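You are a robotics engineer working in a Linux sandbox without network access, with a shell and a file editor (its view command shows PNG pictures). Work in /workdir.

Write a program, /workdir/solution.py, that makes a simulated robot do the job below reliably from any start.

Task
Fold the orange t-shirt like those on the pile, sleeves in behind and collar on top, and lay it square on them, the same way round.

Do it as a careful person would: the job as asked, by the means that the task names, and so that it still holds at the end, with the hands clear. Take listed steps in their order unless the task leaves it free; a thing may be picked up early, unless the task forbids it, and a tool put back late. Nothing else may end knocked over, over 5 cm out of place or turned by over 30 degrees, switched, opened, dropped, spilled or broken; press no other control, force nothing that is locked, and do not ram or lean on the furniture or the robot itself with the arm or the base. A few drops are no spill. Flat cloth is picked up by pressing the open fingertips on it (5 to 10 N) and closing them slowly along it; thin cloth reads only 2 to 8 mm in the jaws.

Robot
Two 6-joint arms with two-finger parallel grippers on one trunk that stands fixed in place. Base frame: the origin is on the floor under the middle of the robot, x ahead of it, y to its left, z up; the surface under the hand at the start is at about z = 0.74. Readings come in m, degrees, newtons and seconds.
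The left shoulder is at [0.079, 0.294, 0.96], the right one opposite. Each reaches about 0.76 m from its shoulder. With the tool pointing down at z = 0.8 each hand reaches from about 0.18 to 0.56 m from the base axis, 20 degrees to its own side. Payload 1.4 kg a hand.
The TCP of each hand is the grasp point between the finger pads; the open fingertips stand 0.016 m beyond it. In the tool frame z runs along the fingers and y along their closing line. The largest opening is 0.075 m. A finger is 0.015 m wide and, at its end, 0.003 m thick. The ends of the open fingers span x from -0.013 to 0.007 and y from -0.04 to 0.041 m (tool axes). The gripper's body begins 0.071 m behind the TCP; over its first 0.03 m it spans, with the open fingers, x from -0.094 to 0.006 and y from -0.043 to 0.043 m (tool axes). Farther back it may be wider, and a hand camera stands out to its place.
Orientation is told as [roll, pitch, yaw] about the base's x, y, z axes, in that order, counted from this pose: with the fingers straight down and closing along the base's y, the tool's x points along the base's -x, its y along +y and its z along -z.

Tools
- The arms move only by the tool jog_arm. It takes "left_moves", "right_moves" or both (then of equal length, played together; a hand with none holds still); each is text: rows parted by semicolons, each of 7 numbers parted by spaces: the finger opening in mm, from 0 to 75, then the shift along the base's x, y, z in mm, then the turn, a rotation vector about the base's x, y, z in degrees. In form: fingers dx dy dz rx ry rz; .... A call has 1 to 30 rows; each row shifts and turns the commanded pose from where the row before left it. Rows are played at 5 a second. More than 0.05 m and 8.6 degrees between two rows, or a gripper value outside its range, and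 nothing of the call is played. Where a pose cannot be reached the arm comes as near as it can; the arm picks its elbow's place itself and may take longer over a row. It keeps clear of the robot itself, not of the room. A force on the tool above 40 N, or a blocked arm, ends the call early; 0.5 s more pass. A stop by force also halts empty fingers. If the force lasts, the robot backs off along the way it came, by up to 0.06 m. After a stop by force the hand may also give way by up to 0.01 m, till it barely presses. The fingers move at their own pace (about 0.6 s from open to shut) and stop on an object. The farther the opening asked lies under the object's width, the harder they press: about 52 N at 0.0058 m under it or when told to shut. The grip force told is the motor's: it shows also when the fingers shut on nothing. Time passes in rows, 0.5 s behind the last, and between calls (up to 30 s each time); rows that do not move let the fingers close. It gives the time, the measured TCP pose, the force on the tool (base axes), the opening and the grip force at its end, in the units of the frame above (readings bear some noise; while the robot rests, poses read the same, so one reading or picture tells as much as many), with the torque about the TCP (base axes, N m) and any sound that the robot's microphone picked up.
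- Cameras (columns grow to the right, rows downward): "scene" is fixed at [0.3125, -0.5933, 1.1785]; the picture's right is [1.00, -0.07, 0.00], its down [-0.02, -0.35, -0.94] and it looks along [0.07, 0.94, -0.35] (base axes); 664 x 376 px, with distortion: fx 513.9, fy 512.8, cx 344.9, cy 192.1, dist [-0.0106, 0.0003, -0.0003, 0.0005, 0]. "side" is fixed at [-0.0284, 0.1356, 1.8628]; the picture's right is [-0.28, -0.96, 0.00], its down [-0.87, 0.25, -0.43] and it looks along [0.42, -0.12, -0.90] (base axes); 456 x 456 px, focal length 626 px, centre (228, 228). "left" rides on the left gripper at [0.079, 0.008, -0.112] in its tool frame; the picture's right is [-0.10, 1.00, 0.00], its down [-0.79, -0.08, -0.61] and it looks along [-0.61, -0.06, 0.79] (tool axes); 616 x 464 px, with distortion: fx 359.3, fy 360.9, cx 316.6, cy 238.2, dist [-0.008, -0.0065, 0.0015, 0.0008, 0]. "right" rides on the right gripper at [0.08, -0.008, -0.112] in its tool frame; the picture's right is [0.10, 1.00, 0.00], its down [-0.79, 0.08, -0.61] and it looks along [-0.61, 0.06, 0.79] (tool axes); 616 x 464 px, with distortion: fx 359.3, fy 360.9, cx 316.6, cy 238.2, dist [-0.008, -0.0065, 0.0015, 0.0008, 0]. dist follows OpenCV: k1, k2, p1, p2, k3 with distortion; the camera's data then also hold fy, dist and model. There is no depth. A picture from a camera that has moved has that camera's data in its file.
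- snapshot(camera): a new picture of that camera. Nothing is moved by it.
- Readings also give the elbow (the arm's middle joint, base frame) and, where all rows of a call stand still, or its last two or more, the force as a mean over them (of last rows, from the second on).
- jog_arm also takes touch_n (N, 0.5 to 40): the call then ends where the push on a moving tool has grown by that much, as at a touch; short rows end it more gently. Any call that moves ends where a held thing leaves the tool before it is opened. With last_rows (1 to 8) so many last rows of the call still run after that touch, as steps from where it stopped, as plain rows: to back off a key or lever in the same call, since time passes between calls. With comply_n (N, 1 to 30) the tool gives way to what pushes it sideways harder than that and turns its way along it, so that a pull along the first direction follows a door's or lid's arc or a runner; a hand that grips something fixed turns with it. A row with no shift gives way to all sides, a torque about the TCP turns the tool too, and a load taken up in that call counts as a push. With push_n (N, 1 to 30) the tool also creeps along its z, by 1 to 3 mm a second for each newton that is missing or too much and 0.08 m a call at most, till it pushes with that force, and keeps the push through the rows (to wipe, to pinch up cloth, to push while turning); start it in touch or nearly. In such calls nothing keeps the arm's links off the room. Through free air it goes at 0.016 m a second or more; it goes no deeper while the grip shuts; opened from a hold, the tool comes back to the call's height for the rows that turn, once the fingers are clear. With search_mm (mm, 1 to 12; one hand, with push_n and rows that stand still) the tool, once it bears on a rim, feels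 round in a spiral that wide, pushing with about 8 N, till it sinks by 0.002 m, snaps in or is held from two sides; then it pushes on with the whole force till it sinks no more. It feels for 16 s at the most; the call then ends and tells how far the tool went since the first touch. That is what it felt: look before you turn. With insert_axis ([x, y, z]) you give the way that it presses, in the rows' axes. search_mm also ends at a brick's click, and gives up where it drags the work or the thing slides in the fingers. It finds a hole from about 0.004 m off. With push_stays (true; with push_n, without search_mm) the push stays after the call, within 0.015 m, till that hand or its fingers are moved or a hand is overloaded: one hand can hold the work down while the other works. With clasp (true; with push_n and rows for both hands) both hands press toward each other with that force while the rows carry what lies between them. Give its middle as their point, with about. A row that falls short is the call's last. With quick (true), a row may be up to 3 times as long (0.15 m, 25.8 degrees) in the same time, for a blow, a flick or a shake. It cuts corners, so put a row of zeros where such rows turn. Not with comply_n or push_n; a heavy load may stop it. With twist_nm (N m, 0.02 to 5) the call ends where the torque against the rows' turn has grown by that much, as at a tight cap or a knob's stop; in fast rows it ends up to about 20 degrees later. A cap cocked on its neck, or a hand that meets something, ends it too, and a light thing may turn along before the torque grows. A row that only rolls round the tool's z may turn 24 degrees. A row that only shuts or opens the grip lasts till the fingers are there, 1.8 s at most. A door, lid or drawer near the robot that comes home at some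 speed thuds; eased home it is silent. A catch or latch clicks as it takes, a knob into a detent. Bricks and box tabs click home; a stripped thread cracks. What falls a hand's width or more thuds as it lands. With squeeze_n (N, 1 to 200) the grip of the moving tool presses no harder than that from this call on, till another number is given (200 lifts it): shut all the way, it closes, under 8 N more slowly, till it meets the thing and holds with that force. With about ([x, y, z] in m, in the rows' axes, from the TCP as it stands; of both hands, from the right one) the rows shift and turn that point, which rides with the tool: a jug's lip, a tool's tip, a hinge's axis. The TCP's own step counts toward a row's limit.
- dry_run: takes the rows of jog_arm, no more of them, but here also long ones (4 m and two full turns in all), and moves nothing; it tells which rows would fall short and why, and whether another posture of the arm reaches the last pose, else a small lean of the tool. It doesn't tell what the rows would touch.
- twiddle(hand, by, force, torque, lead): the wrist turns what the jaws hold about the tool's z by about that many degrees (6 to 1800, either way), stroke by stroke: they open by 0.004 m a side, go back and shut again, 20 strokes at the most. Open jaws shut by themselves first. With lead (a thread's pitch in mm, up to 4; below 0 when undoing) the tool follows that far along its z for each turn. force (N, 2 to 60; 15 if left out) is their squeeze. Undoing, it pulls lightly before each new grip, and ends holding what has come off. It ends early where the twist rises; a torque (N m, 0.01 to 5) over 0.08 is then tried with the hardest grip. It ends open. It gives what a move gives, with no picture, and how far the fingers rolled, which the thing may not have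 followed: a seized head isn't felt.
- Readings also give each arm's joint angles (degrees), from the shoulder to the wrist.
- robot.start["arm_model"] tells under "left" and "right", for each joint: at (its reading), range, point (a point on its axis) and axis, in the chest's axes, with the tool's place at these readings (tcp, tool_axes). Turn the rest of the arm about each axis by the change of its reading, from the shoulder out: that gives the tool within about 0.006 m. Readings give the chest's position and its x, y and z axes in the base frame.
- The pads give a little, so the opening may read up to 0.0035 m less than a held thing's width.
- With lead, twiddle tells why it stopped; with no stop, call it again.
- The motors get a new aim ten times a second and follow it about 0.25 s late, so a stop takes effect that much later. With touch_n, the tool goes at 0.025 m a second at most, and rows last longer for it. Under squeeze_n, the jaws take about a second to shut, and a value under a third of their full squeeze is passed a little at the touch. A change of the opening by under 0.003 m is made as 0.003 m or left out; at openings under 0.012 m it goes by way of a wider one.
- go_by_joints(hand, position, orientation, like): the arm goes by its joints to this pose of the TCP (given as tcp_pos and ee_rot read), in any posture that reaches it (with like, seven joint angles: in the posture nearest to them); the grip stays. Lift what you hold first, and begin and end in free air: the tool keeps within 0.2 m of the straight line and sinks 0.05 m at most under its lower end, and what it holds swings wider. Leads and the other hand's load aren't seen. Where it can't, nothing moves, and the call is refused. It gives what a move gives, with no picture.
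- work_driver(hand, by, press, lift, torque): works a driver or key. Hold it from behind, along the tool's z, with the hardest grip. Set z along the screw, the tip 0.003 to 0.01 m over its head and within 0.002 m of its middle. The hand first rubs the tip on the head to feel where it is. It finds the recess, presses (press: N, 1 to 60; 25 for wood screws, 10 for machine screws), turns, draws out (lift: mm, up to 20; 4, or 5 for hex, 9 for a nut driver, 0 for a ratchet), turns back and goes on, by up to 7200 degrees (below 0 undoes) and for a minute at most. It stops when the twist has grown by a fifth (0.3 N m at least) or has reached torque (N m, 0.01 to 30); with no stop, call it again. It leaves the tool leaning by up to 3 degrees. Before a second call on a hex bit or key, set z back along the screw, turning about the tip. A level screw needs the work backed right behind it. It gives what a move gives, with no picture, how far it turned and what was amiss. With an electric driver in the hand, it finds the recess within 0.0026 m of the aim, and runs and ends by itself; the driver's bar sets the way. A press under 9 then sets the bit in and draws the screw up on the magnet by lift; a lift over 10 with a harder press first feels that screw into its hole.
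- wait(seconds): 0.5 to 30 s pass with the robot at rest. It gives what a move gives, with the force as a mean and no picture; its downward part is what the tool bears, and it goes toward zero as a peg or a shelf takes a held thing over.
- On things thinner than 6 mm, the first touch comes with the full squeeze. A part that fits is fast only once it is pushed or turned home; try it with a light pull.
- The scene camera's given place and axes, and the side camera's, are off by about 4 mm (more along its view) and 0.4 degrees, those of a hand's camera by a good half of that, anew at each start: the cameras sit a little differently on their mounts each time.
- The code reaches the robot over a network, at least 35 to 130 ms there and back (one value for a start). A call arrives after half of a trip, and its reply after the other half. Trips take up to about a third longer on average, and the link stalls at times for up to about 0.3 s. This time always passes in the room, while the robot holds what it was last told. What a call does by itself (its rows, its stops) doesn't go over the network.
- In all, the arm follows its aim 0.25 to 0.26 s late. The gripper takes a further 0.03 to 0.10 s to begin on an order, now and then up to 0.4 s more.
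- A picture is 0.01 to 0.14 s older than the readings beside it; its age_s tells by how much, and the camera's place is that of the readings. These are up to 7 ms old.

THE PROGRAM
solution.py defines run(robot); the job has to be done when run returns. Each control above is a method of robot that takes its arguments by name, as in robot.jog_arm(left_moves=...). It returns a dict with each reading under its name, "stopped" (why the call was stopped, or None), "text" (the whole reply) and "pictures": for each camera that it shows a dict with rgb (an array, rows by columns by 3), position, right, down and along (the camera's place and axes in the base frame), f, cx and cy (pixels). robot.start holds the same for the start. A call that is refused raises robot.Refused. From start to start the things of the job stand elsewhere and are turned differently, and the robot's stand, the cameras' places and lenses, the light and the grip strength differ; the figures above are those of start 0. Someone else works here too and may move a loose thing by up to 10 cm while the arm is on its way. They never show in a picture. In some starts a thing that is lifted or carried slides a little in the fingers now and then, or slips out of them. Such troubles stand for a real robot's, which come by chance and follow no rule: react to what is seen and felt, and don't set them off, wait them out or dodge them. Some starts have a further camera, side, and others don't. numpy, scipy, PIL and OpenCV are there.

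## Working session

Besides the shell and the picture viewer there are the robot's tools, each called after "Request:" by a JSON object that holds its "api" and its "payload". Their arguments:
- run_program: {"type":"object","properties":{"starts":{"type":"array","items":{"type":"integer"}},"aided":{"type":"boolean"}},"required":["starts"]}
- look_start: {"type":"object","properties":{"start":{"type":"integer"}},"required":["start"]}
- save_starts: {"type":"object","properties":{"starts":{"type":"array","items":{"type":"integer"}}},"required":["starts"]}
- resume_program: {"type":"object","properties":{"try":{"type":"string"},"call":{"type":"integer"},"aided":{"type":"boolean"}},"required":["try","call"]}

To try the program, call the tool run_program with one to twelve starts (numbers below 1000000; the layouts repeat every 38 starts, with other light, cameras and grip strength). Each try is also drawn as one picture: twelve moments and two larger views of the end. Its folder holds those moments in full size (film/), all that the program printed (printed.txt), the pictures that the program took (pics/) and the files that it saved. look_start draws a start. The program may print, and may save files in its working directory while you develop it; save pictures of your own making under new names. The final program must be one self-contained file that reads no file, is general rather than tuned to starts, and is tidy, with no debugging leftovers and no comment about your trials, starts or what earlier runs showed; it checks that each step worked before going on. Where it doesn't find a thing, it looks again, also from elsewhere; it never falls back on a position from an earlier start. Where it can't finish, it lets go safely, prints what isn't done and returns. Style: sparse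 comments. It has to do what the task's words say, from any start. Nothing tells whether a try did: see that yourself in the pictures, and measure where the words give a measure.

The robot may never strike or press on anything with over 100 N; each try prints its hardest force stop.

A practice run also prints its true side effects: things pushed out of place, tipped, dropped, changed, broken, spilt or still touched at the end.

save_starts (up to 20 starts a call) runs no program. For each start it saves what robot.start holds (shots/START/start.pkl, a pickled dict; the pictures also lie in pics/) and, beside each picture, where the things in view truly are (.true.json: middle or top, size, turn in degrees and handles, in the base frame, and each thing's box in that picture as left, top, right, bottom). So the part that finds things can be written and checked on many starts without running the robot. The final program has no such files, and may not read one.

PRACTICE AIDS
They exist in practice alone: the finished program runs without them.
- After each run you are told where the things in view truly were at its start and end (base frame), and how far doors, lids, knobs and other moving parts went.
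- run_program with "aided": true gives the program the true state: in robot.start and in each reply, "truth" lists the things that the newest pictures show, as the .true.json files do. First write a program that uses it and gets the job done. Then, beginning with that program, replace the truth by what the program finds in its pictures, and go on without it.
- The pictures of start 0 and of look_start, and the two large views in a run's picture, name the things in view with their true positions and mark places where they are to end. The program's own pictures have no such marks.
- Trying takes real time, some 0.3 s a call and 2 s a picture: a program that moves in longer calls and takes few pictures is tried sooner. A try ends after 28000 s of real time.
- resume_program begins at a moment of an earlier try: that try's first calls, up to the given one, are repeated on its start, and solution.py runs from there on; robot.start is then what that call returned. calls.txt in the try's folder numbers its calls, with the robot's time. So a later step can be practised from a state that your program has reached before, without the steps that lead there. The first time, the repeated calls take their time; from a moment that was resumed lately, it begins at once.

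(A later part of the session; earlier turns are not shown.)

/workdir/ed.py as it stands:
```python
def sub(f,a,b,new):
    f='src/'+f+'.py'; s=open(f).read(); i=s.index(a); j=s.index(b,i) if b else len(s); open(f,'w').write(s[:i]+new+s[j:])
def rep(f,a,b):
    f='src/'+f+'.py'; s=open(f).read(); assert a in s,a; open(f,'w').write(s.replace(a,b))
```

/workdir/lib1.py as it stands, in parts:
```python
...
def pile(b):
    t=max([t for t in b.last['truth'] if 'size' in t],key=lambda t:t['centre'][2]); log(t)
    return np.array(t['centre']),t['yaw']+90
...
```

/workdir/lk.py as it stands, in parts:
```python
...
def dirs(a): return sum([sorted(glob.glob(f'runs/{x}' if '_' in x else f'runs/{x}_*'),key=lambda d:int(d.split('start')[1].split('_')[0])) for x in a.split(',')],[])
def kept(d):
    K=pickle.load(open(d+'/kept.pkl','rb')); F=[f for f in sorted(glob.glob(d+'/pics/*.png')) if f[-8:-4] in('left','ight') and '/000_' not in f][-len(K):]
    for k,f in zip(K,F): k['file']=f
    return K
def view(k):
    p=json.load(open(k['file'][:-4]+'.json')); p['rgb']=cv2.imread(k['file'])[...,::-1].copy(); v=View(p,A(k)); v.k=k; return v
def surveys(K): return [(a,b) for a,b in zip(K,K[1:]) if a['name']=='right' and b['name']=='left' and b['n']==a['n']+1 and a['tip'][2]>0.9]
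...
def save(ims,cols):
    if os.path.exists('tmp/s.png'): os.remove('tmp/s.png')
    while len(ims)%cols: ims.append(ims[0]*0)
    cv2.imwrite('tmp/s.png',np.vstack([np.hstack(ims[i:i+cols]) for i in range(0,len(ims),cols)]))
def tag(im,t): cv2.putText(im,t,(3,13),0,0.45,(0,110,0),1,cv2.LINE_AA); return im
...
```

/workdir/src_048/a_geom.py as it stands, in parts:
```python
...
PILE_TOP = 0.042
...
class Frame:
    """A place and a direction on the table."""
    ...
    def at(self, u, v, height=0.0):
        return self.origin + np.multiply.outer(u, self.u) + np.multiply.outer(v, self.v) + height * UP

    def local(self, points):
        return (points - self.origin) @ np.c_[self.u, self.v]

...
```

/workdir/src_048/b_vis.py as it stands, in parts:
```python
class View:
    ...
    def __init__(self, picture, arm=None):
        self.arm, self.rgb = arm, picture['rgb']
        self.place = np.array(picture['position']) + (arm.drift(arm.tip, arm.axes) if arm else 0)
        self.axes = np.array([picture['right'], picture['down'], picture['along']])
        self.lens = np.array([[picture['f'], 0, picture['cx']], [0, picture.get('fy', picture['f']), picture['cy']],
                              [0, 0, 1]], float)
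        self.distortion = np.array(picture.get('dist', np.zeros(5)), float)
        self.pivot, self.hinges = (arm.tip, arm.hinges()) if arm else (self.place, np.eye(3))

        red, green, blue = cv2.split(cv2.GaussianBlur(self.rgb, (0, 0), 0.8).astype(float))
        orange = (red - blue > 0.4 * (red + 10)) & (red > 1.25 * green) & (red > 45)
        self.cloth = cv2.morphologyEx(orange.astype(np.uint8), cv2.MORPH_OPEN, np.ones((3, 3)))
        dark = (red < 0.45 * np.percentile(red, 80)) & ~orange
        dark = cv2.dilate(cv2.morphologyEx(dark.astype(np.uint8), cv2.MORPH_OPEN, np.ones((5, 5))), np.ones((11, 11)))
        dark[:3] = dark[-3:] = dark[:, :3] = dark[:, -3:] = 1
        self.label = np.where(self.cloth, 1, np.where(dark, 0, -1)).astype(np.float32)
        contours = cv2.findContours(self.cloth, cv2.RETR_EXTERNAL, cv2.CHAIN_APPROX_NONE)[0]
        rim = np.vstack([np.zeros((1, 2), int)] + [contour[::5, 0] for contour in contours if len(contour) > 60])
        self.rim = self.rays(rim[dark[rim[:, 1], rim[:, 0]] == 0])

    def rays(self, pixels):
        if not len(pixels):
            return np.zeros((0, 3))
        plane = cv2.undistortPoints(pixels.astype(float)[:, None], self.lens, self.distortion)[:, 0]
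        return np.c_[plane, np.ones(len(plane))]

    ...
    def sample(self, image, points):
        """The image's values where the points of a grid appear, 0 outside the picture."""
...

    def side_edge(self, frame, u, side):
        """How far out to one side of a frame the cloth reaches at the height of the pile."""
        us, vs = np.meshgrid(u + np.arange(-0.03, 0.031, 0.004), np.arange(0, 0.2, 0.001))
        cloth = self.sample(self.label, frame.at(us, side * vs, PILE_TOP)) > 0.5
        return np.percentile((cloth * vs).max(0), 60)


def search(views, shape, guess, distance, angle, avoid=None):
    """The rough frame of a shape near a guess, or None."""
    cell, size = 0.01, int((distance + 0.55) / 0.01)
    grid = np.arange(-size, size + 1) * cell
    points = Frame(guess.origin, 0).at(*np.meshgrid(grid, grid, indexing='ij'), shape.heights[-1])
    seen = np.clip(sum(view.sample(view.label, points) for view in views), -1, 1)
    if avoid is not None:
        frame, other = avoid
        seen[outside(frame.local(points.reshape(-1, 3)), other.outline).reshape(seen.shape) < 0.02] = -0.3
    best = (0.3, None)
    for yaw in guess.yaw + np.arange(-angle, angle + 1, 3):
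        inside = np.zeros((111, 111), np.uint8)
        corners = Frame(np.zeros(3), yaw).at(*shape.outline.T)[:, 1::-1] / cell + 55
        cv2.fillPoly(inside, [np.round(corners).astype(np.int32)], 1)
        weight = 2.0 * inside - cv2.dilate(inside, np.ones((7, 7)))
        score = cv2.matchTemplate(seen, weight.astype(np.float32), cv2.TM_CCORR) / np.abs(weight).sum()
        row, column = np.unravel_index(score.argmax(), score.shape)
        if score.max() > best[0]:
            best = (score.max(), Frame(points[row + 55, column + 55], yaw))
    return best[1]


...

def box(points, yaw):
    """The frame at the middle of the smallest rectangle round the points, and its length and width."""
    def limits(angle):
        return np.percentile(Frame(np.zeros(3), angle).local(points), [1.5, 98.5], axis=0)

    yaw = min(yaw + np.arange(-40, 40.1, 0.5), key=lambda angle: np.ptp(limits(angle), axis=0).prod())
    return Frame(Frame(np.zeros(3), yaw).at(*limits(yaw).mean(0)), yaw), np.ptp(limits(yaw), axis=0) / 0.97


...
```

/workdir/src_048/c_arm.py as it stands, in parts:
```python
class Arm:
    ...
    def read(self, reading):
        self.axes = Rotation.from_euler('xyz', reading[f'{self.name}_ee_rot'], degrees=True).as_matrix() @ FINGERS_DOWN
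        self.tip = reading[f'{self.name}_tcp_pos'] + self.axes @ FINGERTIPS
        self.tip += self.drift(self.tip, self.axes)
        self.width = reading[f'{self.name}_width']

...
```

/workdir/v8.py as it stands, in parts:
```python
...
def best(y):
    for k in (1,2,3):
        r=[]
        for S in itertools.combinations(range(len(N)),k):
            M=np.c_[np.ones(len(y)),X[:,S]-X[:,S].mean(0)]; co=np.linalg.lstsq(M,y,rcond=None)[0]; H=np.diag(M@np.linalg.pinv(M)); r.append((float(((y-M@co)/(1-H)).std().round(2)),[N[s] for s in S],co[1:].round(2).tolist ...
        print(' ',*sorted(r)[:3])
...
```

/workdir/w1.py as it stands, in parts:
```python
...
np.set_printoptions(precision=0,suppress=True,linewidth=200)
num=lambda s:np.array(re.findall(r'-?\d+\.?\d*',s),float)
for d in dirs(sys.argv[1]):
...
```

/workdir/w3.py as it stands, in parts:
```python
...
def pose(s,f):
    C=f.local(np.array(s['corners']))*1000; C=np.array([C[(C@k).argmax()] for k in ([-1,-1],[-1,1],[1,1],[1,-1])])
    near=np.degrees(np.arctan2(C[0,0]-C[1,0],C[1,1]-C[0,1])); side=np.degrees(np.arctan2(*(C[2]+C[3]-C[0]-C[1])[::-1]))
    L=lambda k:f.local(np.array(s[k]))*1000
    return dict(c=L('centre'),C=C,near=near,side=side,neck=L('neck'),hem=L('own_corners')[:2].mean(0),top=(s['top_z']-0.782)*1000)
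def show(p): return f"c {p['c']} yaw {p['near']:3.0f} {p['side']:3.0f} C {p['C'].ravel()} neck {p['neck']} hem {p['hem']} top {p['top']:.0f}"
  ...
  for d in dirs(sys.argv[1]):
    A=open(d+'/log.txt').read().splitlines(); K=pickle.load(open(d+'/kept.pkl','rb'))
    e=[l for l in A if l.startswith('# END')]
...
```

```bash
cd /workdir && python3 - <<'E'
from ed import *
rep('b_vis',"""        self.rim = self.rays(rim[dark[rim[:, 1], rim[:, 0]] == 0])
""","""        self.rim = self.rays(rim[dark[rim[:, 1], rim[:, 0]] == 0])
        within = cv2.erode(cv2.drawContours(np.zeros_like(self.cloth), contours, -1, 1, -1), np.ones((7, 7)))
        tint = ((blue + 10) / (red + 10)).astype(np.float32)
        self.ink = np.clip(tint - cv2.morphologyEx(tint, cv2.MORPH_OPEN, np.ones((21, 21))) - 0.04, 0, 0.3) * within
""")
rep('b_vis',"""    def side_edge(self, frame, u, side):""","""    def pattern(self, frame, height, margin=0):
        \"\"\"The print on a folded shirt as seen from straight above, in cells of 1 mm.\"\"\"
        u, v = (np.arange(-reach - margin, reach + margin + 1) / 1000 for reach in (100, 72))
        return cv2.GaussianBlur(self.sample(self.ink, frame.at(*np.meshgrid(u, v, indexing='ij'), height)), (0, 0), 1.5)

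    def side_edge(self, frame, u, side):""")
rep('b_vis',"""def box(points, yaw):""","""def print_on(views, frame):
    \"\"\"The print on a folded shirt, at the height where the hands' views of it agree best.\"\"\"
    pairs = [[view.pattern(frame, height) for view in views] for height in np.arange(0.004, 0.032, 0.001)]
    return sum(max(pairs, key=lambda pair: np.vdot(*pair)))


def follow(view, pattern, guess, height):
    \"\"\"The frame near a guess in which a print shows again, and how alike it looks.\"\"\"
    found = []
    for yaw in guess.yaw + np.arange(-25, 25.1, 0.5):
        frame = Frame(guess.origin, yaw)
        scores = cv2.matchTemplate(view.pattern(frame, height, 70), pattern, cv2.TM_CCOEFF_NORMED)
        cell = np.array(np.unravel_index(scores.argmax(), scores.shape))
        found.append((Frame(frame.at(*(cell - 70) / 1000), yaw), scores.max()))
    return max(found, key=lambda choice: choice[1])


def box(points, yaw):""")
E
cat > w4.py <<'E'
from lk import *
from w3 import pose
import re
np.set_printoptions(precision=1,suppress=True,linewidth=220)
num=lambda s:np.array(re.findall(r'-?\d+\.?\d*',s),float)
ims=[];R=[]
for d in dirs(sys.argv[1]):
    A_=open(d+'/log.txt').read().splitlines(); K=kept(d); L=[l[2:] for l in A_ if l.startswith('#')]
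    pk=num([l for l in L if l.startswith('packet')][-1]); F=Frame(np.r_[pk[:2],0],pk[2]); pl=num([l for l in L if l.startswith('pile')][-1]); P=Frame(np.r_[pl[:2],0],pl[2])
    pat=print_on([view(k) for k in surveys(K)[-1]],F)
    e=[l for l in A_ if l.startswith('# END')]; s,p=eval(e[0][6:].replace('} {','},{')); f=Frame(np.array(p['centre']),p['yaw']+90)
    n4=int([l for l in L if l.startswith('STAGE 4')][0].split()[3])
    for k in ([k for k in K if k['n']>n4][0],K[-3]):
        v=view(k); G,q=follow(v,pat,P,PILE_TOP+0.018); t=pose([t for t in k['truth'] if 'own_corners' in t][0],f)
        est=P.local(G.origin)*1000; y=G.yaw-P.yaw; fold=est-np.array([np.cos(np.radians(y)),np.sin(np.radians(y))])*pk[3]*500; tf=t['C'][:2].mean(0)
        print(d[14:],f'q {q:.2f} est',est,f'{y:5.1f}','c err',est-t['c'],'fold err',fold-tf,'yaw err %.1f %.1f'%(y-t['near'],y-t['side']),'L',pk[3]); R.append(np.r_[est-t['c'],fold-tf,y-t['near'],y-t['side']])
        if k is not K[-3]:
            X,Y=np.meshgrid(np.arange(0.14,-0.14,-0.001),np.arange(0.12,-0.12,-0.001),indexing='ij'); im=v.sample(v.rgb,G.at(X,Y,PILE_TOP+0.018))[...,::-1].copy()
            im[40:241,48:193,1]=np.clip(im[40:241,48:193,1]+pat[::-1,::-1]*400,0,255); cv2.rectangle(im,(int(120-pk[4]*500),int(140-pk[3]*500)),(int(120+pk[4]*500),int(140+pk[3]*500)),(255,0,0)); ims.append(tag(im,d[14:]))
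R=np.array(R)
for r in (R[::2],R[1::2]): print(r.mean(0),r.std(0))
save(ims,4)
E
python3 w4.py 051
```

```text
3800 q 0.47 est [ 63.  -28.3] -25.0 c err [ 31.9 -18.7] fold err [31.9 20.6] yaw err -21.2 -22.4 L 0.211
3800 q 0.46 est [ 22.1 -21.3] -25.0 c err [ 26.1 -20.3] fold err [26.4 24.9] yaw err -25.4 -24.5 L 0.211
3806 q 0.31 est [27.2  3.9] -25.0 c err [10.3 -2.5] fold err [ 9.6 52.4] yaw err -28.6 -27.8 L 0.216
3806 q 0.34 est [-16.6  26.2]  11.5 c err [-15.6  26.6] fold err [-27.9   5.2] yaw err 11.4 12.3 L 0.216
3807 q 0.45 est [51.5  4. ]  -4.5 c err [19.4 15.7] fold err [ 8.6 12.7] yaw err 0.7 3.1 L 0.216
3807 q 0.46 est [-2.4 34.1]   9.0 c err [ 0.7 26. ] fold err [-9.2 22.5] yaw err 0.0 0.8 L 0.216
3808 q 0.37 est [68.5 18.7]  25.0 c err [26.8 41.8] fold err [ 23.3 -20.5] yaw err 34.9 38.0 L 0.213
3808 q 0.35 est [17.1 26.6]  22.5 c err [13.8 32.8] fold err [10.5 -7.9] yaw err 18.1 20.5 L 0.213
3809 q 0.28 est [ 10.3 -20.3] -11.0 c err [-18.8 -25.1] fold err [-27.3  -3.7] yaw err -8.7 -9.4 L 0.216
3809 q 0.30 est [-21.5 -37.4] -16.5 c err [-18.6 -35.2] fold err [-24.   -0.3] yaw err -17.1 -17.7 L 0.216
3813 q 0.36 est [ 59.  -29.7] -25.0 c err [ 20.9 -27. ] fold err [25.5  4.9] yaw err -15.0 -16.4 L 0.207
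3813 q 0.35 est [ 16.5 -30.9] -25.0 c err [ 14.7 -29.5] fold err [20.6 18. ] yaw err -27.8 -26.7 L 0.207
3815 q 0.47 est [ 71.  -26.5]   2.0 c err [27.8 -8.8] fold err [ 14.3 -34. ] yaw err 13.0 12.7 L 0.217
3815 q 0.47 est [ 23.6 -44.1] -25.0 c err [ 22.1 -40.4] fold err [21.2  1.6] yaw err -24.8 -26.5 L 0.217
3821 q 0.42 est [ 25.4 -47.2] -25.0 c err [  1.  -45.1] fold err [2.1 3. ] yaw err -29.8 -28.0 L 0.21
3821 q 0.41 est [  5.4 -16.3]  25.0 c err [ 12.  -12.4] fold err [ 13.7 -62.5] yaw err 28.0 28.3 L 0.21
3827 q 0.28 est [ 17.2 -47.1]  -8.5 c err [ -3.9 -29.9] fold err [-21.4 -20.5] yaw err -5.2 -3.9 L 0.22
3827 q 0.30 est [  5.6 -58.9] -25.0 c err [ -8.7 -45.1] fold err [-16.2   1. ] yaw err -26.7 -24.0 L 0.22
3834 q 0.38 est [ 64.5 -35.8]  -2.5 c err [ 38.2 -22.9] fold err [ 27.6 -21.8] yaw err 0.9 -3.0 L 0.218
3834 q 0.36 est [  7.3 -36.5] -25.0 c err [ 10.  -35.9] fold err [9.3 9.7] yaw err -24.8 -22.3 L 0.218
3835 q 0.31 est [-87.1 -21.2] -25.0 c err [-112.2   -6.7] fold err [-111.5   35.9] yaw err -22.9 -22.8 L 0.214
3835 q 0.31 est [ 1.2 59. ]  25.0 c err [ 3.9 59.8] fold err [ 3.2 17.8] yaw err 24.2 24.1 L 0.214
3837 q 0.61 est [58.4 34.6]  17.0 c err [24.1 53.5] fold err [8.1 4.8] yaw err 26.0 23.1 L 0.231
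3837 q 0.61 est [13.8 56.1]  23.5 c err [14.9 55.3] fold err [6.6 6.5] yaw err 23.7 22.6 L 0.231
[ 5.4 -6.3 -0.8  2.8 -4.6 -4.7] [38.8 28.4 37.7 24.3 20.  20.1]
[ 6.3 -1.5  2.8  3.  -3.4 -2.8] [13.7 37.3 17.3 22.  22.2 22. ]
```

View /workdir/tmp/s.png

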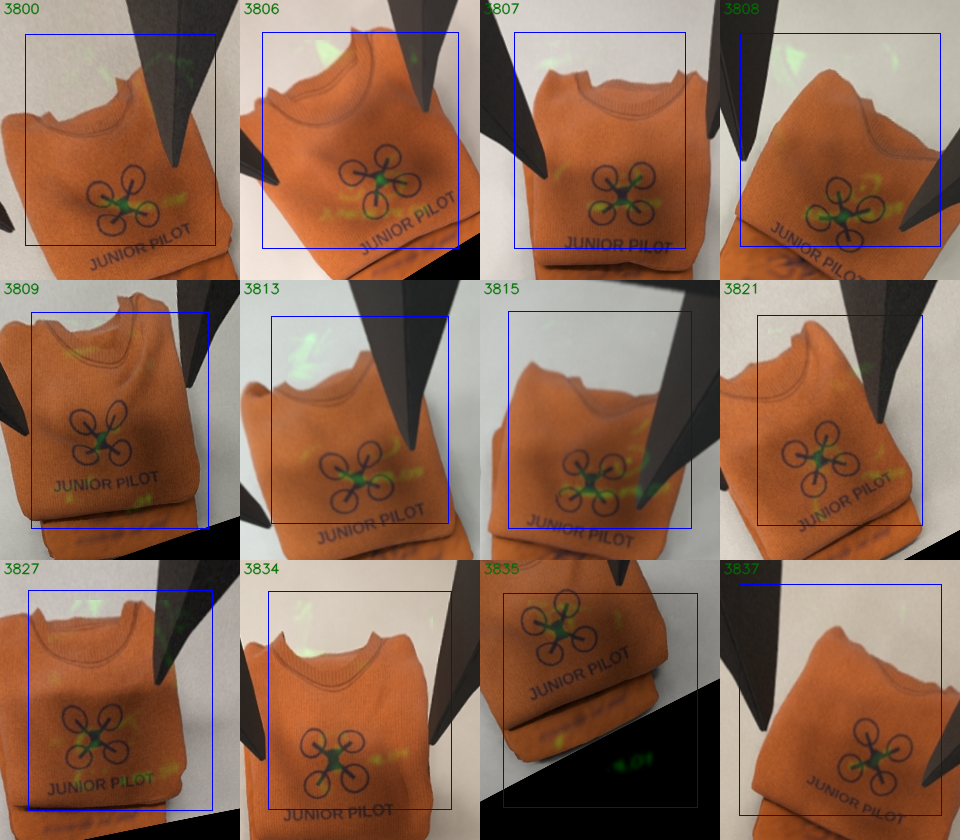

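```bash
cd /workdir && cat > w5.py <<'E'
from lk import *
ims=[]
for d in dirs(sys.argv[1]):
    K=kept(d)
    for k in surveys(K)[-1]:
        v=view(k); im=v.rgb[...,::-1].copy(); im[...,1]=np.clip(im[...,1]+v.ink*600,0,255); ims.append(tag(cv2.resize(im[::-1,::-1],None,fx=0.8,fy=0.8,interpolation=cv2.INTER_AREA),d[14:]))
save(ims,2)
E
python3 w5.py 051_start3807,051_start3813
```

```text
(no output)
```

View /workdir/tmp/s.png

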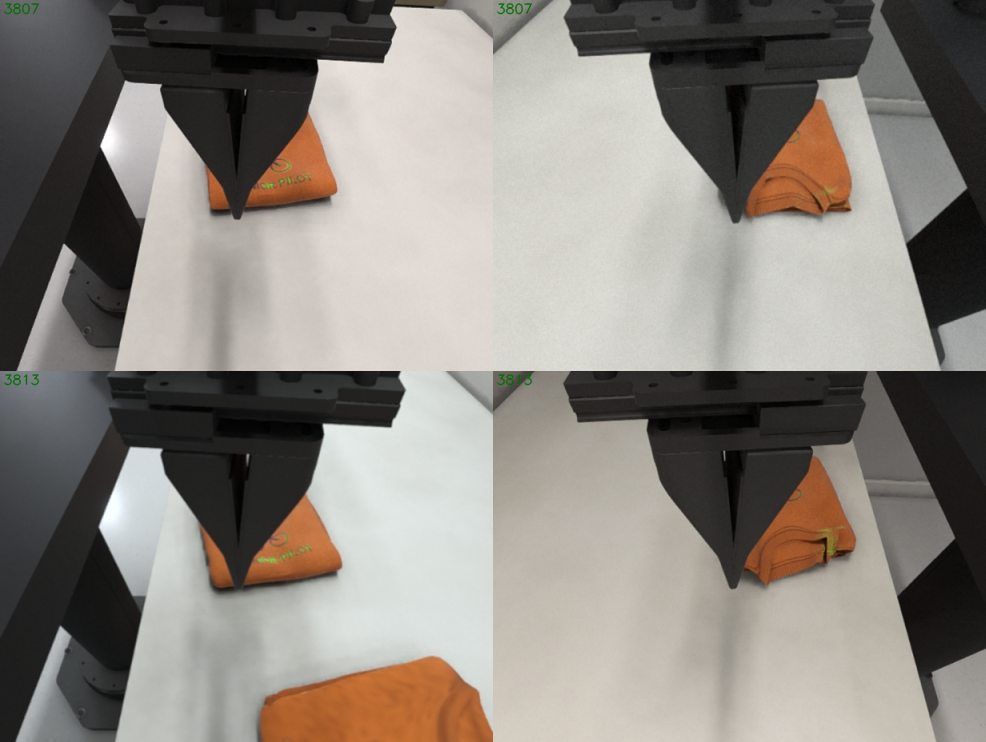

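```bash
cd /workdir && cat > w6.py <<'E'
from lk import *
from w3 import pose
import re
np.set_printoptions(precision=1,suppress=True,linewidth=220)
num=lambda s:np.array(re.findall(r'-?\d+\.?\d*',s),float)
def fold_line(view,pile):
    us, vs = np.arange(-0.13, -0.02, 0.001), np.arange(-0.06, 0.061, 0.004)
    shade = np.log(view.rgb[..., 0].astype(np.float32) + 10)
    best=[]
    for yaw in np.arange(-20,20.1,0.5):
        level = view.sample(shade, Frame(pile.origin, pile.yaw+yaw).at(*np.meshgrid(us, vs, indexing='ij'), PILE_TOP+0.008))
        dark = cv2.morphologyEx(level, cv2.MORPH_BLACKHAT, np.ones((15, 1)))
        dark = cv2.GaussianBlur(np.minimum(dark,0.5),(1,0),0,sigmaY=2)
        s = np.sort(dark,1)[:,:20].mean(1)
        best.append((s.max(),us[s.argmax()],yaw,s))
    return max(best,key=lambda b:b[0])
ims=[];R=[]
for d in dirs(sys.argv[1]):
    A_=open(d+'/log.txt').read().splitlines(); K=kept(d); L=[l[2:] for l in A_ if l.startswith('#')]
    pl=num([l for l in L if l.startswith('pile')][-1]); P=Frame(np.r_[pl[:2],0],pl[2])
    e=[l for l in A_ if l.startswith('# END')]; s,p=eval(e[0][6:].replace('} {','},{')); f=Frame(np.array(p['centre']),p['yaw']+90)
    n4=int([l for l in L if l.startswith('STAGE 4')][0].split()[3])
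    for k in ([k for k in K if k['n']>n4][0],)+((K[-3],) if len(sys.argv)>2 else ()):
        v=view(k); q,u,y,s=fold_line(v,P); t=pose([t for t in k['truth'] if 'own_corners' in t][0],f)
        G=Frame(P.origin,P.yaw+y); X,Y=np.meshgrid(u+np.arange(0.008,0.12,0.001),np.arange(-0.09,0.09,0.001),indexing='ij'); ink=v.sample(v.ink,G.at(X,Y,PILE_TOP+0.02)); ink=np.maximum(ink-0.02,0)
        vv=(ink*Y).sum()/ink.sum(); G=Frame(G.at(u+0.104,vv),G.yaw); est=P.local(G.origin)*1000; fold=P.local(G.at(-0.104,0))*1000; tf=t['C'][:2].mean(0)
        s2=s.copy(); i=s.argmax(); s2[max(i-7,0):i+8]=0
        print(d[14:],f'q {q:.2f} next {s2.max():.2f} est',est,f'{y:5.1f}','c err',est-t['c'],'fold err',fold-tf,'yaw err %.1f %.1f'%(y-t['near'],y-t['side'])); R.append(np.r_[est-t['c'],fold-tf,y-t['near'],y-t['side']])
        X,Y=np.meshgrid(np.arange(0.15,-0.15,-0.001),np.arange(0.125,-0.125,-0.001),indexing='ij'); im=v.sample(v.rgb,G.at(X,Y,PILE_TOP+0.008))[...,::-1].copy()
        cv2.rectangle(im,(125-93,150-110),(125+93,150+104),(255,0,0)); ims.append(tag(im,d[14:]))
R=np.array(R); print(R.mean(0),R.std(0))
save(ims,4)
E
python3 w6.py 051
```

```text
3800 q 0.50 next 0.11 est [-26.   -0.3]   4.0 c err [-57.1   9.2] fold err [-65.3  -3.2] yaw err 7.8 6.6
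3806 q 0.24 next 0.10 est [19.  2.]   1.0 c err [ 2.1 -4.4] fold err [-4.8  3.1] yaw err -2.6 -1.8
3807 q 0.36 next 0.08 est [ 29.6 -14.9]  -6.0 c err [-2.5 -3.2] fold err [-9.1 -3.8] yaw err -0.8 1.6
3808 q 0.34 next 0.07 est [-25.3  -7.8]   6.5 c err [-67.   15.3] fold err [-77.3 -13.8] yaw err 16.4 19.5
3809 q 0.40 next 0.14 est [28.1  1.1]  -3.5 c err [-1.  -3.7] fold err [-7.3  3.4] yaw err -1.2 -1.9
3813 q 0.37 next 0.10 est [38.2 -8. ] -11.0 c err [ 0.1 -5.3] fold err [-3.6  2.8] yaw err -1.0 -2.4
3815 q 0.25 next 0.08 est [ 42.1 -25.1] -10.5 c err [-1.1 -7.4] fold err [-8.4 -9.9] yaw err 0.5 0.2
3821 q 0.34 next 0.21 est [25.7 -7.4]   4.5 c err [ 1.2 -5.4] fold err [-6.2 -9.8] yaw err -0.3 1.5
3827 q 0.37 next 0.06 est [ 20.7 -19.9]  -7.0 c err [-0.4 -2.8] fold err [-12.4   3.1] yaw err -3.7 -2.4
3834 q 0.49 next 0.26 est [-25.6  -6.5]   4.5 c err [-51.8   6.4] fold err [-57.2  -5.4] yaw err 7.9 4.0
3835 q 0.41 next 0.09 est [ 27.2 -15.8]  -3.0 c err [ 2.1 -1.3] fold err [-4.1  1.5] yaw err -0.9 -0.8
3837 q 0.27 next 0.08 est [ 32.9 -19.4] -11.0 c err [-1.5 -0.5] fold err [-9.1  4.4] yaw err -2.0 -4.9
[-14.7  -0.3 -22.   -2.3   1.7   1.6] [25.6  6.6 26.2  6.   5.7  6.2]
```

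View /workdir/tmp/s.png

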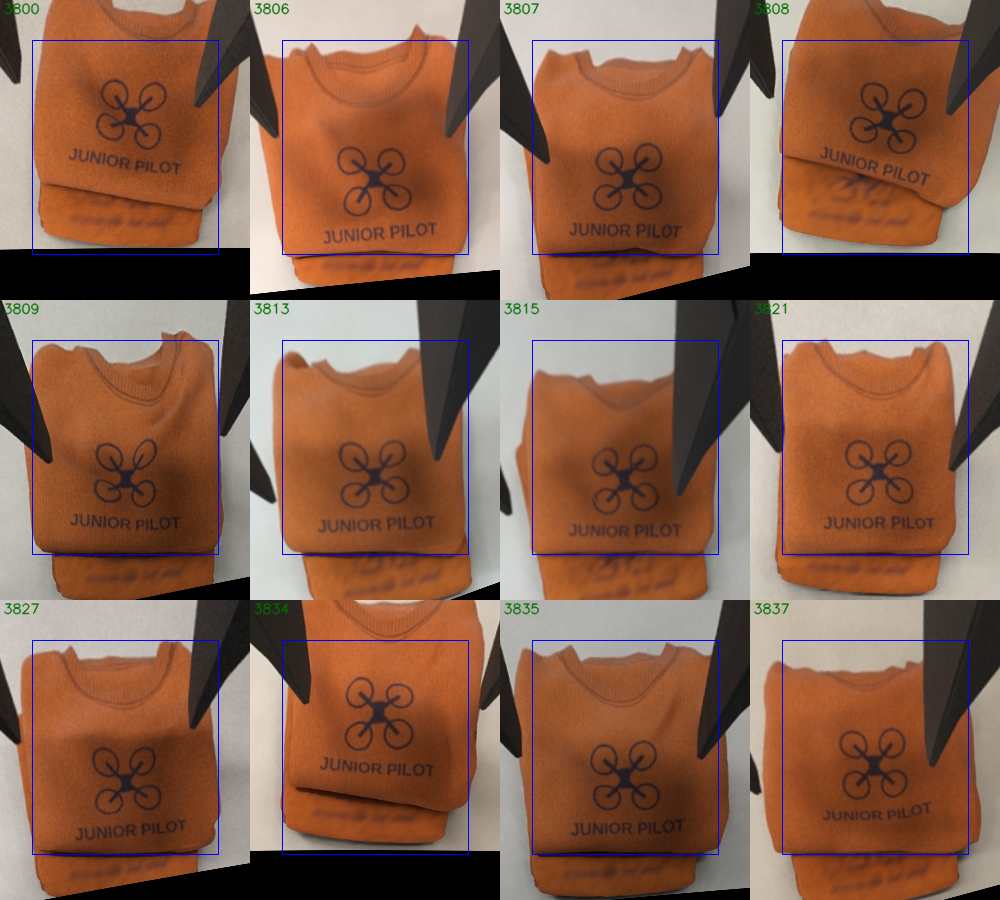

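```bash
cd /workdir && python3 - <<'E'
from ed import *
sub('b_vis',"        within = cv2.erode(","\n    def rays(","")
sub('b_vis',"    def pattern(self","def search(",'''    def fold_edge(self, pile):
        """A frame on the fold of the pile's top shirt, and how clearly the fold shows by its shadow or outline."""
        shade = np.log(self.rgb.astype(np.float32) @ np.float32([1, 0, 2.5]) + 20)
        cloth = cv2.morphologyEx(self.cloth, cv2.MORPH_CLOSE, np.ones((15, 15)))
        us, vs = np.meshgrid(np.arange(-0.16, 0, 0.001), np.arange(-0.06, 0.061, 0.004), indexing='ij')
        lines = []
        for yaw in pile.yaw + np.arange(-22, 22.1, 0.5):
            frame = Frame(pile.origin, yaw)
            level, inside = (self.sample(image, frame.at(us, vs, PILE_TOP + 0.008)) for image in (shade, cloth))
            shadow = np.clip(level[12:] - level[6:-6], 0, 0.4) * inside[:-12]
            outline = 0.1 * inside[8:-4] * (1 - inside[4:-8])
            steps = cv2.GaussianBlur(np.maximum(shadow, outline).astype(np.float32), (1, 0), 0, sigmaY=1.5)
            clearness = np.sort(steps, axis=1)[:, :20].mean(1)
            lines.append((Frame(frame.at(us[clearness.argmax() + 6, 0], 0), yaw), clearness.max()))
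        return max(lines, key=lambda line: line[1])

    def print_middle(self, fold):
        """Where along its fold the top shirt has the middle of its print; None if no print shows."""
        red, _, blue = cv2.split(cv2.GaussianBlur(self.rgb, (0, 0), 0.8).astype(np.float32) + 10)
        tint = cv2.morphologyEx(blue / red, cv2.MORPH_TOPHAT, np.ones((21, 21)))
        cloth = cv2.erode(cv2.morphologyEx(self.cloth, cv2.MORPH_CLOSE, np.ones((21, 21))), np.ones((9, 9)))
        us, vs = np.meshgrid(np.arange(0.008, 0.12, 0.001), np.arange(-0.11, 0.11, 0.001))
        ink = self.sample(np.clip(tint - 0.06, 0, 0.3) * cloth, fold.at(us, vs, PILE_TOP + 0.02))
        return np.average(vs, weights=ink) if ink.sum() > 20 else None


''')
sub('b_vis',"def print_on(","def box(","")
E
cat > w6.py <<'E'
from lk import *
from w3 import pose
import re
np.set_printoptions(precision=1,suppress=True,linewidth=220)
num=lambda s:np.array(re.findall(r'-?\d+\.?\d*',s),float)
ims=[];R=[]
for d in dirs(sys.argv[1]):
    A_=open(d+'/log.txt').read().splitlines(); K=kept(d); L=[l[2:] for l in A_ if l.startswith('#')]
    pl=num([l for l in L if l.startswith('pile')][-1]); P=Frame(np.r_[pl[:2],0],pl[2])
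    e=[l for l in A_ if l.startswith('# END')]; s,p=eval(e[0][6:].replace('} {','},{')); f=Frame(np.array(p['centre']),p['yaw']+90)
    n4=int([l for l in L if l.startswith('STAGE 4')][0].split()[3])
    k=[k for k in K if k['n']>n4][0] if sys.argv[2]=='first' else K[-3]
    v=view(k); G,q=v.fold_edge(P); t=pose([t for t in k['truth'] if 'own_corners' in t][0],f); vv=v.print_middle(G); y=G.yaw-P.yaw
    G=Frame(G.at(0.104,vv or 0),G.yaw); est=P.local(G.origin)*1000; fold=P.local(G.at(-0.104,0))*1000; tf=t['C'][:2].mean(0)
    R.append(np.r_[est-t['c'],fold-tf,y-t['near'],y-t['side'],q])
    if len(sys.argv)>3 or abs(R[-1][:2]).max()>9 or abs(R[-1][4:6].mean())>4 or vv is None:
        print(d[5:],f'q {q:.2f} est',est,f'{y:5.1f}','c err',est-t['c'],'fold err',fold-tf,'yaw err %.1f %.1f'%(y-t['near'],y-t['side']),vv is None)
        X,Y=np.meshgrid(np.arange(0.15,-0.15,-0.001),np.arange(0.125,-0.125,-0.001),indexing='ij'); im=v.sample(v.rgb,G.at(X,Y,PILE_TOP+0.008))[...,::-1].copy()
        cv2.rectangle(im,(125-93,150-110),(125+93,150+104),(255,0,0)); ims.append(tag(im,d[5:]))
R=np.array(R); print(len(R),R.mean(0),R.std(0),'qmin %.2f'%R[:,-1].min())
if ims: save(ims[:12],4)
E
python3 w6.py 051 first 1; python3 w6.py 046,047,048,049,051 last
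```

```text
051_start3800 q 0.34 est [ 28.4 -15.5]  -6.5 c err [-2.7 -5.9] fold err [-10.4   0.6] yaw err -2.7 -3.9 False
051_start3806 q 0.28 est [19.  -0.1]   1.0 c err [ 2.2 -6.5] fold err [-4.7  1. ] yaw err -2.6 -1.8 False
051_start3807 q 0.28 est [30.4 -7.1]  -6.0 c err [-1.6  4.6] fold err [-8.2  4. ] yaw err -0.8 1.6 False
051_start3808 q 0.31 est [ 46.5 -32.2]  -9.0 c err [ 4.8 -9.1] fold err [ -4.9 -10.2] yaw err 0.9 4.0 False
051_start3809 q 0.36 est [28.6  8.2]  -3.5 c err [-0.6  3.4] fold err [-6.8 10.6] yaw err -1.2 -1.9 False
051_start3813 q 0.34 est [ 36.3 -16.6] -12.0 c err [ -1.8 -13.9] fold err [-5.  -4.1] yaw err -2.0 -3.4 False
051_start3815 q 0.32 est [ 41.3 -30.5] -10.0 c err [ -1.9 -12.8] fold err [ -9.3 -16.2] yaw err 1.0 0.7 False
051_start3821 q 0.29 est [25.7 -7.4]   4.5 c err [ 1.2 -5.4] fold err [-6.2 -9.8] yaw err -0.3 1.5 False
051_start3827 q 0.33 est [ 20.5 -20.7]  -7.5 c err [-0.7 -3.6] fold err [-12.5   3.2] yaw err -4.2 -2.9 False
051_start3834 q 0.37 est [28.9 -2.6]  -4.5 c err [ 2.6 10.3] fold err [-2.8 14.9] yaw err -1.1 -5.0 False
051_start3835 q 0.37 est [ 26.9 -22.3]  -3.0 c err [ 1.7 -7.8] fold err [-4.4 -5. ] yaw err -0.9 -0.8 False
051_start3837 q 0.33 est [ 31.1 -28.6] -11.0 c err [-3.3 -9.8] fold err [-10.9  -4.8] yaw err -2.0 -4.9 False
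12 [ 0.  -4.7 -7.2 -1.3 -1.3 -1.4  0.3] [2.4 7.  2.9 8.5 1.4 2.7 0. ] qmin 0.28
046_start4 q 0.26 est [12.9 -6.1]  -0.5 c err [  4.9 -10.9] fold err [ -8.2 -12.6] yaw err 5.5 7.5 False
046_start19 q 0.21 est [ 9.9 -6.4]  -1.0 c err [ 11.6 -11.5] fold err [-6.  -4.2] yaw err -1.2 1.4 False
046_start21 q 0.20 est [ -1.  -17.5]   6.5 c err [  7.  -17.3] fold err [ -0.2 -16.1] yaw err -1.5 -0.7 False
046_start25 q 0.27 est [  8.7 -11.5]   3.5 c err [ -1.2 -12.9] fold err [ -3.1 -17.2] yaw err 0.2 1.4 False
046_start28 q 0.16 est [-2.5 -7.5]   3.5 c err [  7.2 -14.9] fold err [ -3.6 -24. ] yaw err 4.3 5.2 False
046_start29 q 0.29 est [ 10.6 -23.3]   1.5 c err [  1.4 -22.9] fold err [ -1.7 -20. ] yaw err -3.5 -1.7 False
046_start31 q 0.29 est [  5.8 -18. ]   2.5 c err [  5.3 -19.9] fold err [ -9.7 -22.9] yaw err 2.8 0.7 False
046_start36 q 0.27 est [  8.8 -12.6]   3.5 c err [  6.8 -13.7] fold err [ -1.2 -13.2] yaw err 1.5 2.7 False
047_start0 q 0.08 est [-15.1   0.3]   5.5 c err [10.5  9.9] fold err [ 1. 19.] yaw err -5.4 -5.6 False
047_start2 q 0.07 est [-13.2 -19.1]   2.5 c err [ -1.2 -18. ] fold err [ -8.1 -12.6] yaw err -5.7 -1.8 False
047_start3 q 0.08 est [-15.4 -16.6]   6.0 c err [  2.7 -12.9] fold err [-5.9 -6.9] yaw err -2.2 -4.5 False
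047_start4 q 0.08 est [-10.6 -14.3]   1.5 c err [  1.3 -12.1] fold err [-8.9  0.3] yaw err -6.7 -5.7 False
047_start5 q 0.08 est [-10.    9.5]   6.0 c err [ 5.  13.2] fold err [-6.9 -0.2] yaw err 7.3 5.8 False
047_start6 q 0.08 est [ 4.8 -5.4]   8.0 c err [6.  1.7] fold err [ -3.5 -10. ] yaw err 4.8 7.8 False
047_start7 q 0.33 est [ 0.8 11.2]   1.0 c err [-4.8  9.6] fold err [-10.5   9.4] yaw err -0.5 0.3 False
047_start13 q 0.07 est [-12.1   3.1]   1.5 c err [ 2.3 -6.8] fold err [-5.2  2.3] yaw err -4.8 -6.3 False
047_start15 q 0.12 est [ -4.5 -18.3]   8.0 c err [  2.  -15.8] fold err [ -7.5 -18.5] yaw err -1.4 -1.1 False
047_start37 q 0.19 est [ -3.9 -12.1]   5.5 c err [  4.  -10.8] fold err [-10.  -10.7] yaw err -0.4 3.5 False
048_start2028 q 0.06 est [-14.   -0.5]   0.0 c err [10.3  4.1] fold err [-3.5 14.5] yaw err -4.4 -7.9 False
048_start2038 q 0.17 est [-1.3 -7.9]  -2.5 c err [ 7.5 -9.1] fold err [-1.8 -9. ] yaw err 0.8 -1.0 False
048_start2041 q 0.08 est [-10.6  -6. ]   4.5 c err [ 9.7 -3.4] fold err [ 2.3 -3.2] yaw err 2.1 0.7 False
048_start2047 q 0.30 est [-1.7  7.4]  -2.0 c err [-0.3  9.1] fold err [-9.4  9. ] yaw err -1.2 -2.8 False
049_start3049 q 0.28 est [-6.7  8.8]  -2.0 c err [-2.3  3. ] fold err [-14.   10.4] yaw err -3.8 -4.2 False
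049_start3052 q 0.30 est [16.8 11.9]  -8.0 c err [ 1.8 10.4] fold err [-8.9 18.6] yaw err -3.4 -4.5 False
049_start3054 q 0.28 est [23.1  5.1]  -9.0 c err [4.7 5.7] fold err [-7.4 18.8] yaw err -7.0 -4.3 False
049_start3074 q 0.30 est [10.3  7.4]  -2.0 c err [ 4.9 12. ] fold err [-4.4 16.2] yaw err -3.7 -2.2 False
051_start3806 q 0.08 est [2.2 7.1]   6.5 c err [3.1 7.5] fold err [-6.6 -4.2] yaw err 6.4 7.3 False
051_start3815 q 0.22 est [  1.  -15.1]   0.0 c err [ -0.4 -11.3] fold err [ -7.1 -15.2] yaw err 0.2 -1.5 False
051_start3834 q 0.30 est [ 0.  11.3]   0.0 c err [ 2.8 11.8] fold err [-3.2 11.4] yaw err 0.2 2.7 False
60 [ 2.1 -3.  -6.9 -0.9 -0.9 -0.7  0.2] [ 3.7  8.5  3.5 10.5  3.1  3.4  0.1] qmin 0.06
```

```bash
cd /workdir && python3 - <<'E'
from ed import *
sub('b_vis',"        cloth = cv2.erode(cv2.morphologyEx(self.cloth, cv2.MORPH_CLOSE, np.ones((21, 21)))","def search(",'''        contours = cv2.findContours(self.cloth, cv2.RETR_EXTERNAL, cv2.CHAIN_APPROX_NONE)[0]
        cloth = cv2.erode(cv2.drawContours(np.zeros_like(self.cloth), contours, -1, 1, -1), np.ones((9, 9)))
        us, vs = np.meshgrid(np.arange(0.008, 0.115, 0.001), np.arange(-0.11, 0.11, 0.001))
        ink = self.sample(np.clip(tint - 0.07, 0, 0.3) * cloth, fold.at(us, vs, PILE_TOP + 0.02))
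        return np.average(vs, weights=ink) if ink.sum() > 20 else None


''')
E
python3 w6.py 051 first 1; python3 w6.py 046,047,048,049,051 last
```

```text
051_start3800 q 0.34 est [29.4 -6.8]  -6.5 c err [-1.7  2.8] fold err [-9.4  9.3] yaw err -2.7 -3.9 False
051_start3806 q 0.28 est [19.   2.3]   1.0 c err [ 2.1 -4.2] fold err [-4.8  3.3] yaw err -2.6 -1.8 False
051_start3807 q 0.28 est [ 29.6 -15.3]  -6.0 c err [-2.5 -3.6] fold err [-9.1 -4.2] yaw err -0.8 1.6 False
051_start3808 q 0.31 est [ 47.8 -24.3]  -9.0 c err [ 6.1 -1.2] fold err [-3.6 -2.3] yaw err 0.9 4.0 False
051_start3809 q 0.36 est [28.1  1. ]  -3.5 c err [-1.  -3.8] fold err [-7.3  3.3] yaw err -1.2 -1.9 False
051_start3813 q 0.34 est [38.  -8.7] -12.0 c err [-0.1 -6.1] fold err [-3.4  3.8] yaw err -2.0 -3.4 False
051_start3815 q 0.32 est [ 42.3 -25. ] -10.0 c err [-0.9 -7.3] fold err [ -8.4 -10.6] yaw err 1.0 0.7 False
051_start3821 q 0.29 est [25.7 -7.8]   4.5 c err [ 1.3 -5.8] fold err [ -6.2 -10.2] yaw err -0.3 1.5 False
051_start3827 q 0.33 est [ 20.5 -20.7]  -7.5 c err [-0.7 -3.6] fold err [-12.5   3.2] yaw err -4.2 -2.9 False
051_start3834 q 0.37 est [28.4 -9.1]  -4.5 c err [2.1 3.8] fold err [-3.3  8.4] yaw err -1.1 -5.0 False
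051_start3835 q 0.37 est [ 27.2 -15.8]  -3.0 c err [ 2.1 -1.3] fold err [-4.1  1.5] yaw err -0.9 -0.8 False
051_start3837 q 0.33 est [ 32.9 -19.3] -11.0 c err [-1.4 -0.4] fold err [-9.   4.5] yaw err -2.0 -4.9 False
12 [ 0.4 -2.6 -6.7  0.8 -1.3 -1.4  0.3] [2.3 3.3 2.9 6.2 1.4 2.7 0. ] qmin 0.28
046_start4 q 0.26 est [13.  -3.9]  -0.5 c err [ 4.9 -8.7] fold err [ -8.1 -10.4] yaw err 5.5 7.5 False
046_start19 q 0.21 est [ 9.9 -8.6]  -1.0 c err [ 11.6 -13.7] fold err [-6.  -6.4] yaw err -1.2 1.4 False
046_start21 q 0.20 est [ -1.  -17.7]   6.5 c err [  7.1 -17.6] fold err [ -0.1 -16.4] yaw err -1.5 -0.7 False
046_start28 q 0.16 est [-3.1  1.9]   3.5 c err [ 6.6 -5.4] fold err [ -4.2 -14.5] yaw err 4.3 5.2 False
046_start29 q 0.29 est [ 10.5 -17.1]   1.5 c err [  1.2 -16.7] fold err [ -1.8 -13.8] yaw err -3.5 -1.7 False
046_start31 q 0.29 est [  5.5 -11.4]   2.5 c err [  5.  -13.3] fold err [-10.  -16.3] yaw err 2.8 0.7 False
047_start0 q 0.08 est [-15.1   0.1]   5.5 c err [10.5  9.7] fold err [ 1.  18.8] yaw err -5.4 -5.6 False
047_start2 q 0.07 est [-13.3 -15.4]   2.5 c err [ -1.4 -14.4] fold err [-8.3 -8.9] yaw err -5.7 -1.8 False
047_start4 q 0.08 est [-10.8  -8.1]   1.5 c err [ 1.2 -5.9] fold err [-9.   6.5] yaw err -6.7 -5.7 False
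047_start5 q 0.08 est [-10.    9.4]   6.0 c err [ 5.  13.2] fold err [-6.9 -0.3] yaw err 7.3 5.8 False
047_start6 q 0.08 est [ 4.7 -4.7]   8.0 c err [5.9 2.4] fold err [-3.6 -9.3] yaw err 4.8 7.8 False
047_start13 q 0.07 est [-12.1   3.4]   1.5 c err [ 2.3 -6.5] fold err [-5.2  2.5] yaw err -4.8 -6.3 False
048_start2028 q 0.06 est [-14.   -1.2]   0.0 c err [10.3  3.4] fold err [-3.5 13.8] yaw err -4.4 -7.9 False
048_start2041 q 0.08 est [-10.6  -6. ]   4.5 c err [ 9.7 -3.4] fold err [ 2.3 -3.2] yaw err 2.1 0.7 False
049_start3049 q 0.28 est [-6.8  4.6]  -2.0 c err [-2.5 -1.2] fold err [-14.2   6.1] yaw err -3.8 -4.2 False
049_start3054 q 0.28 est [22.4  0.8]  -9.0 c err [4.  1.4] fold err [-8.1 14.5] yaw err -7.0 -4.3 False
051_start3806 q 0.08 est [2.3 6.7]   6.5 c err [3.2 7.1] fold err [-6.6 -4.6] yaw err 6.4 7.3 False
60 [ 2.  -1.6 -7.   0.5 -0.9 -0.7  0.2] [3.7 6.4 3.5 8.3 3.1 3.4 0.1] qmin 0.06
```

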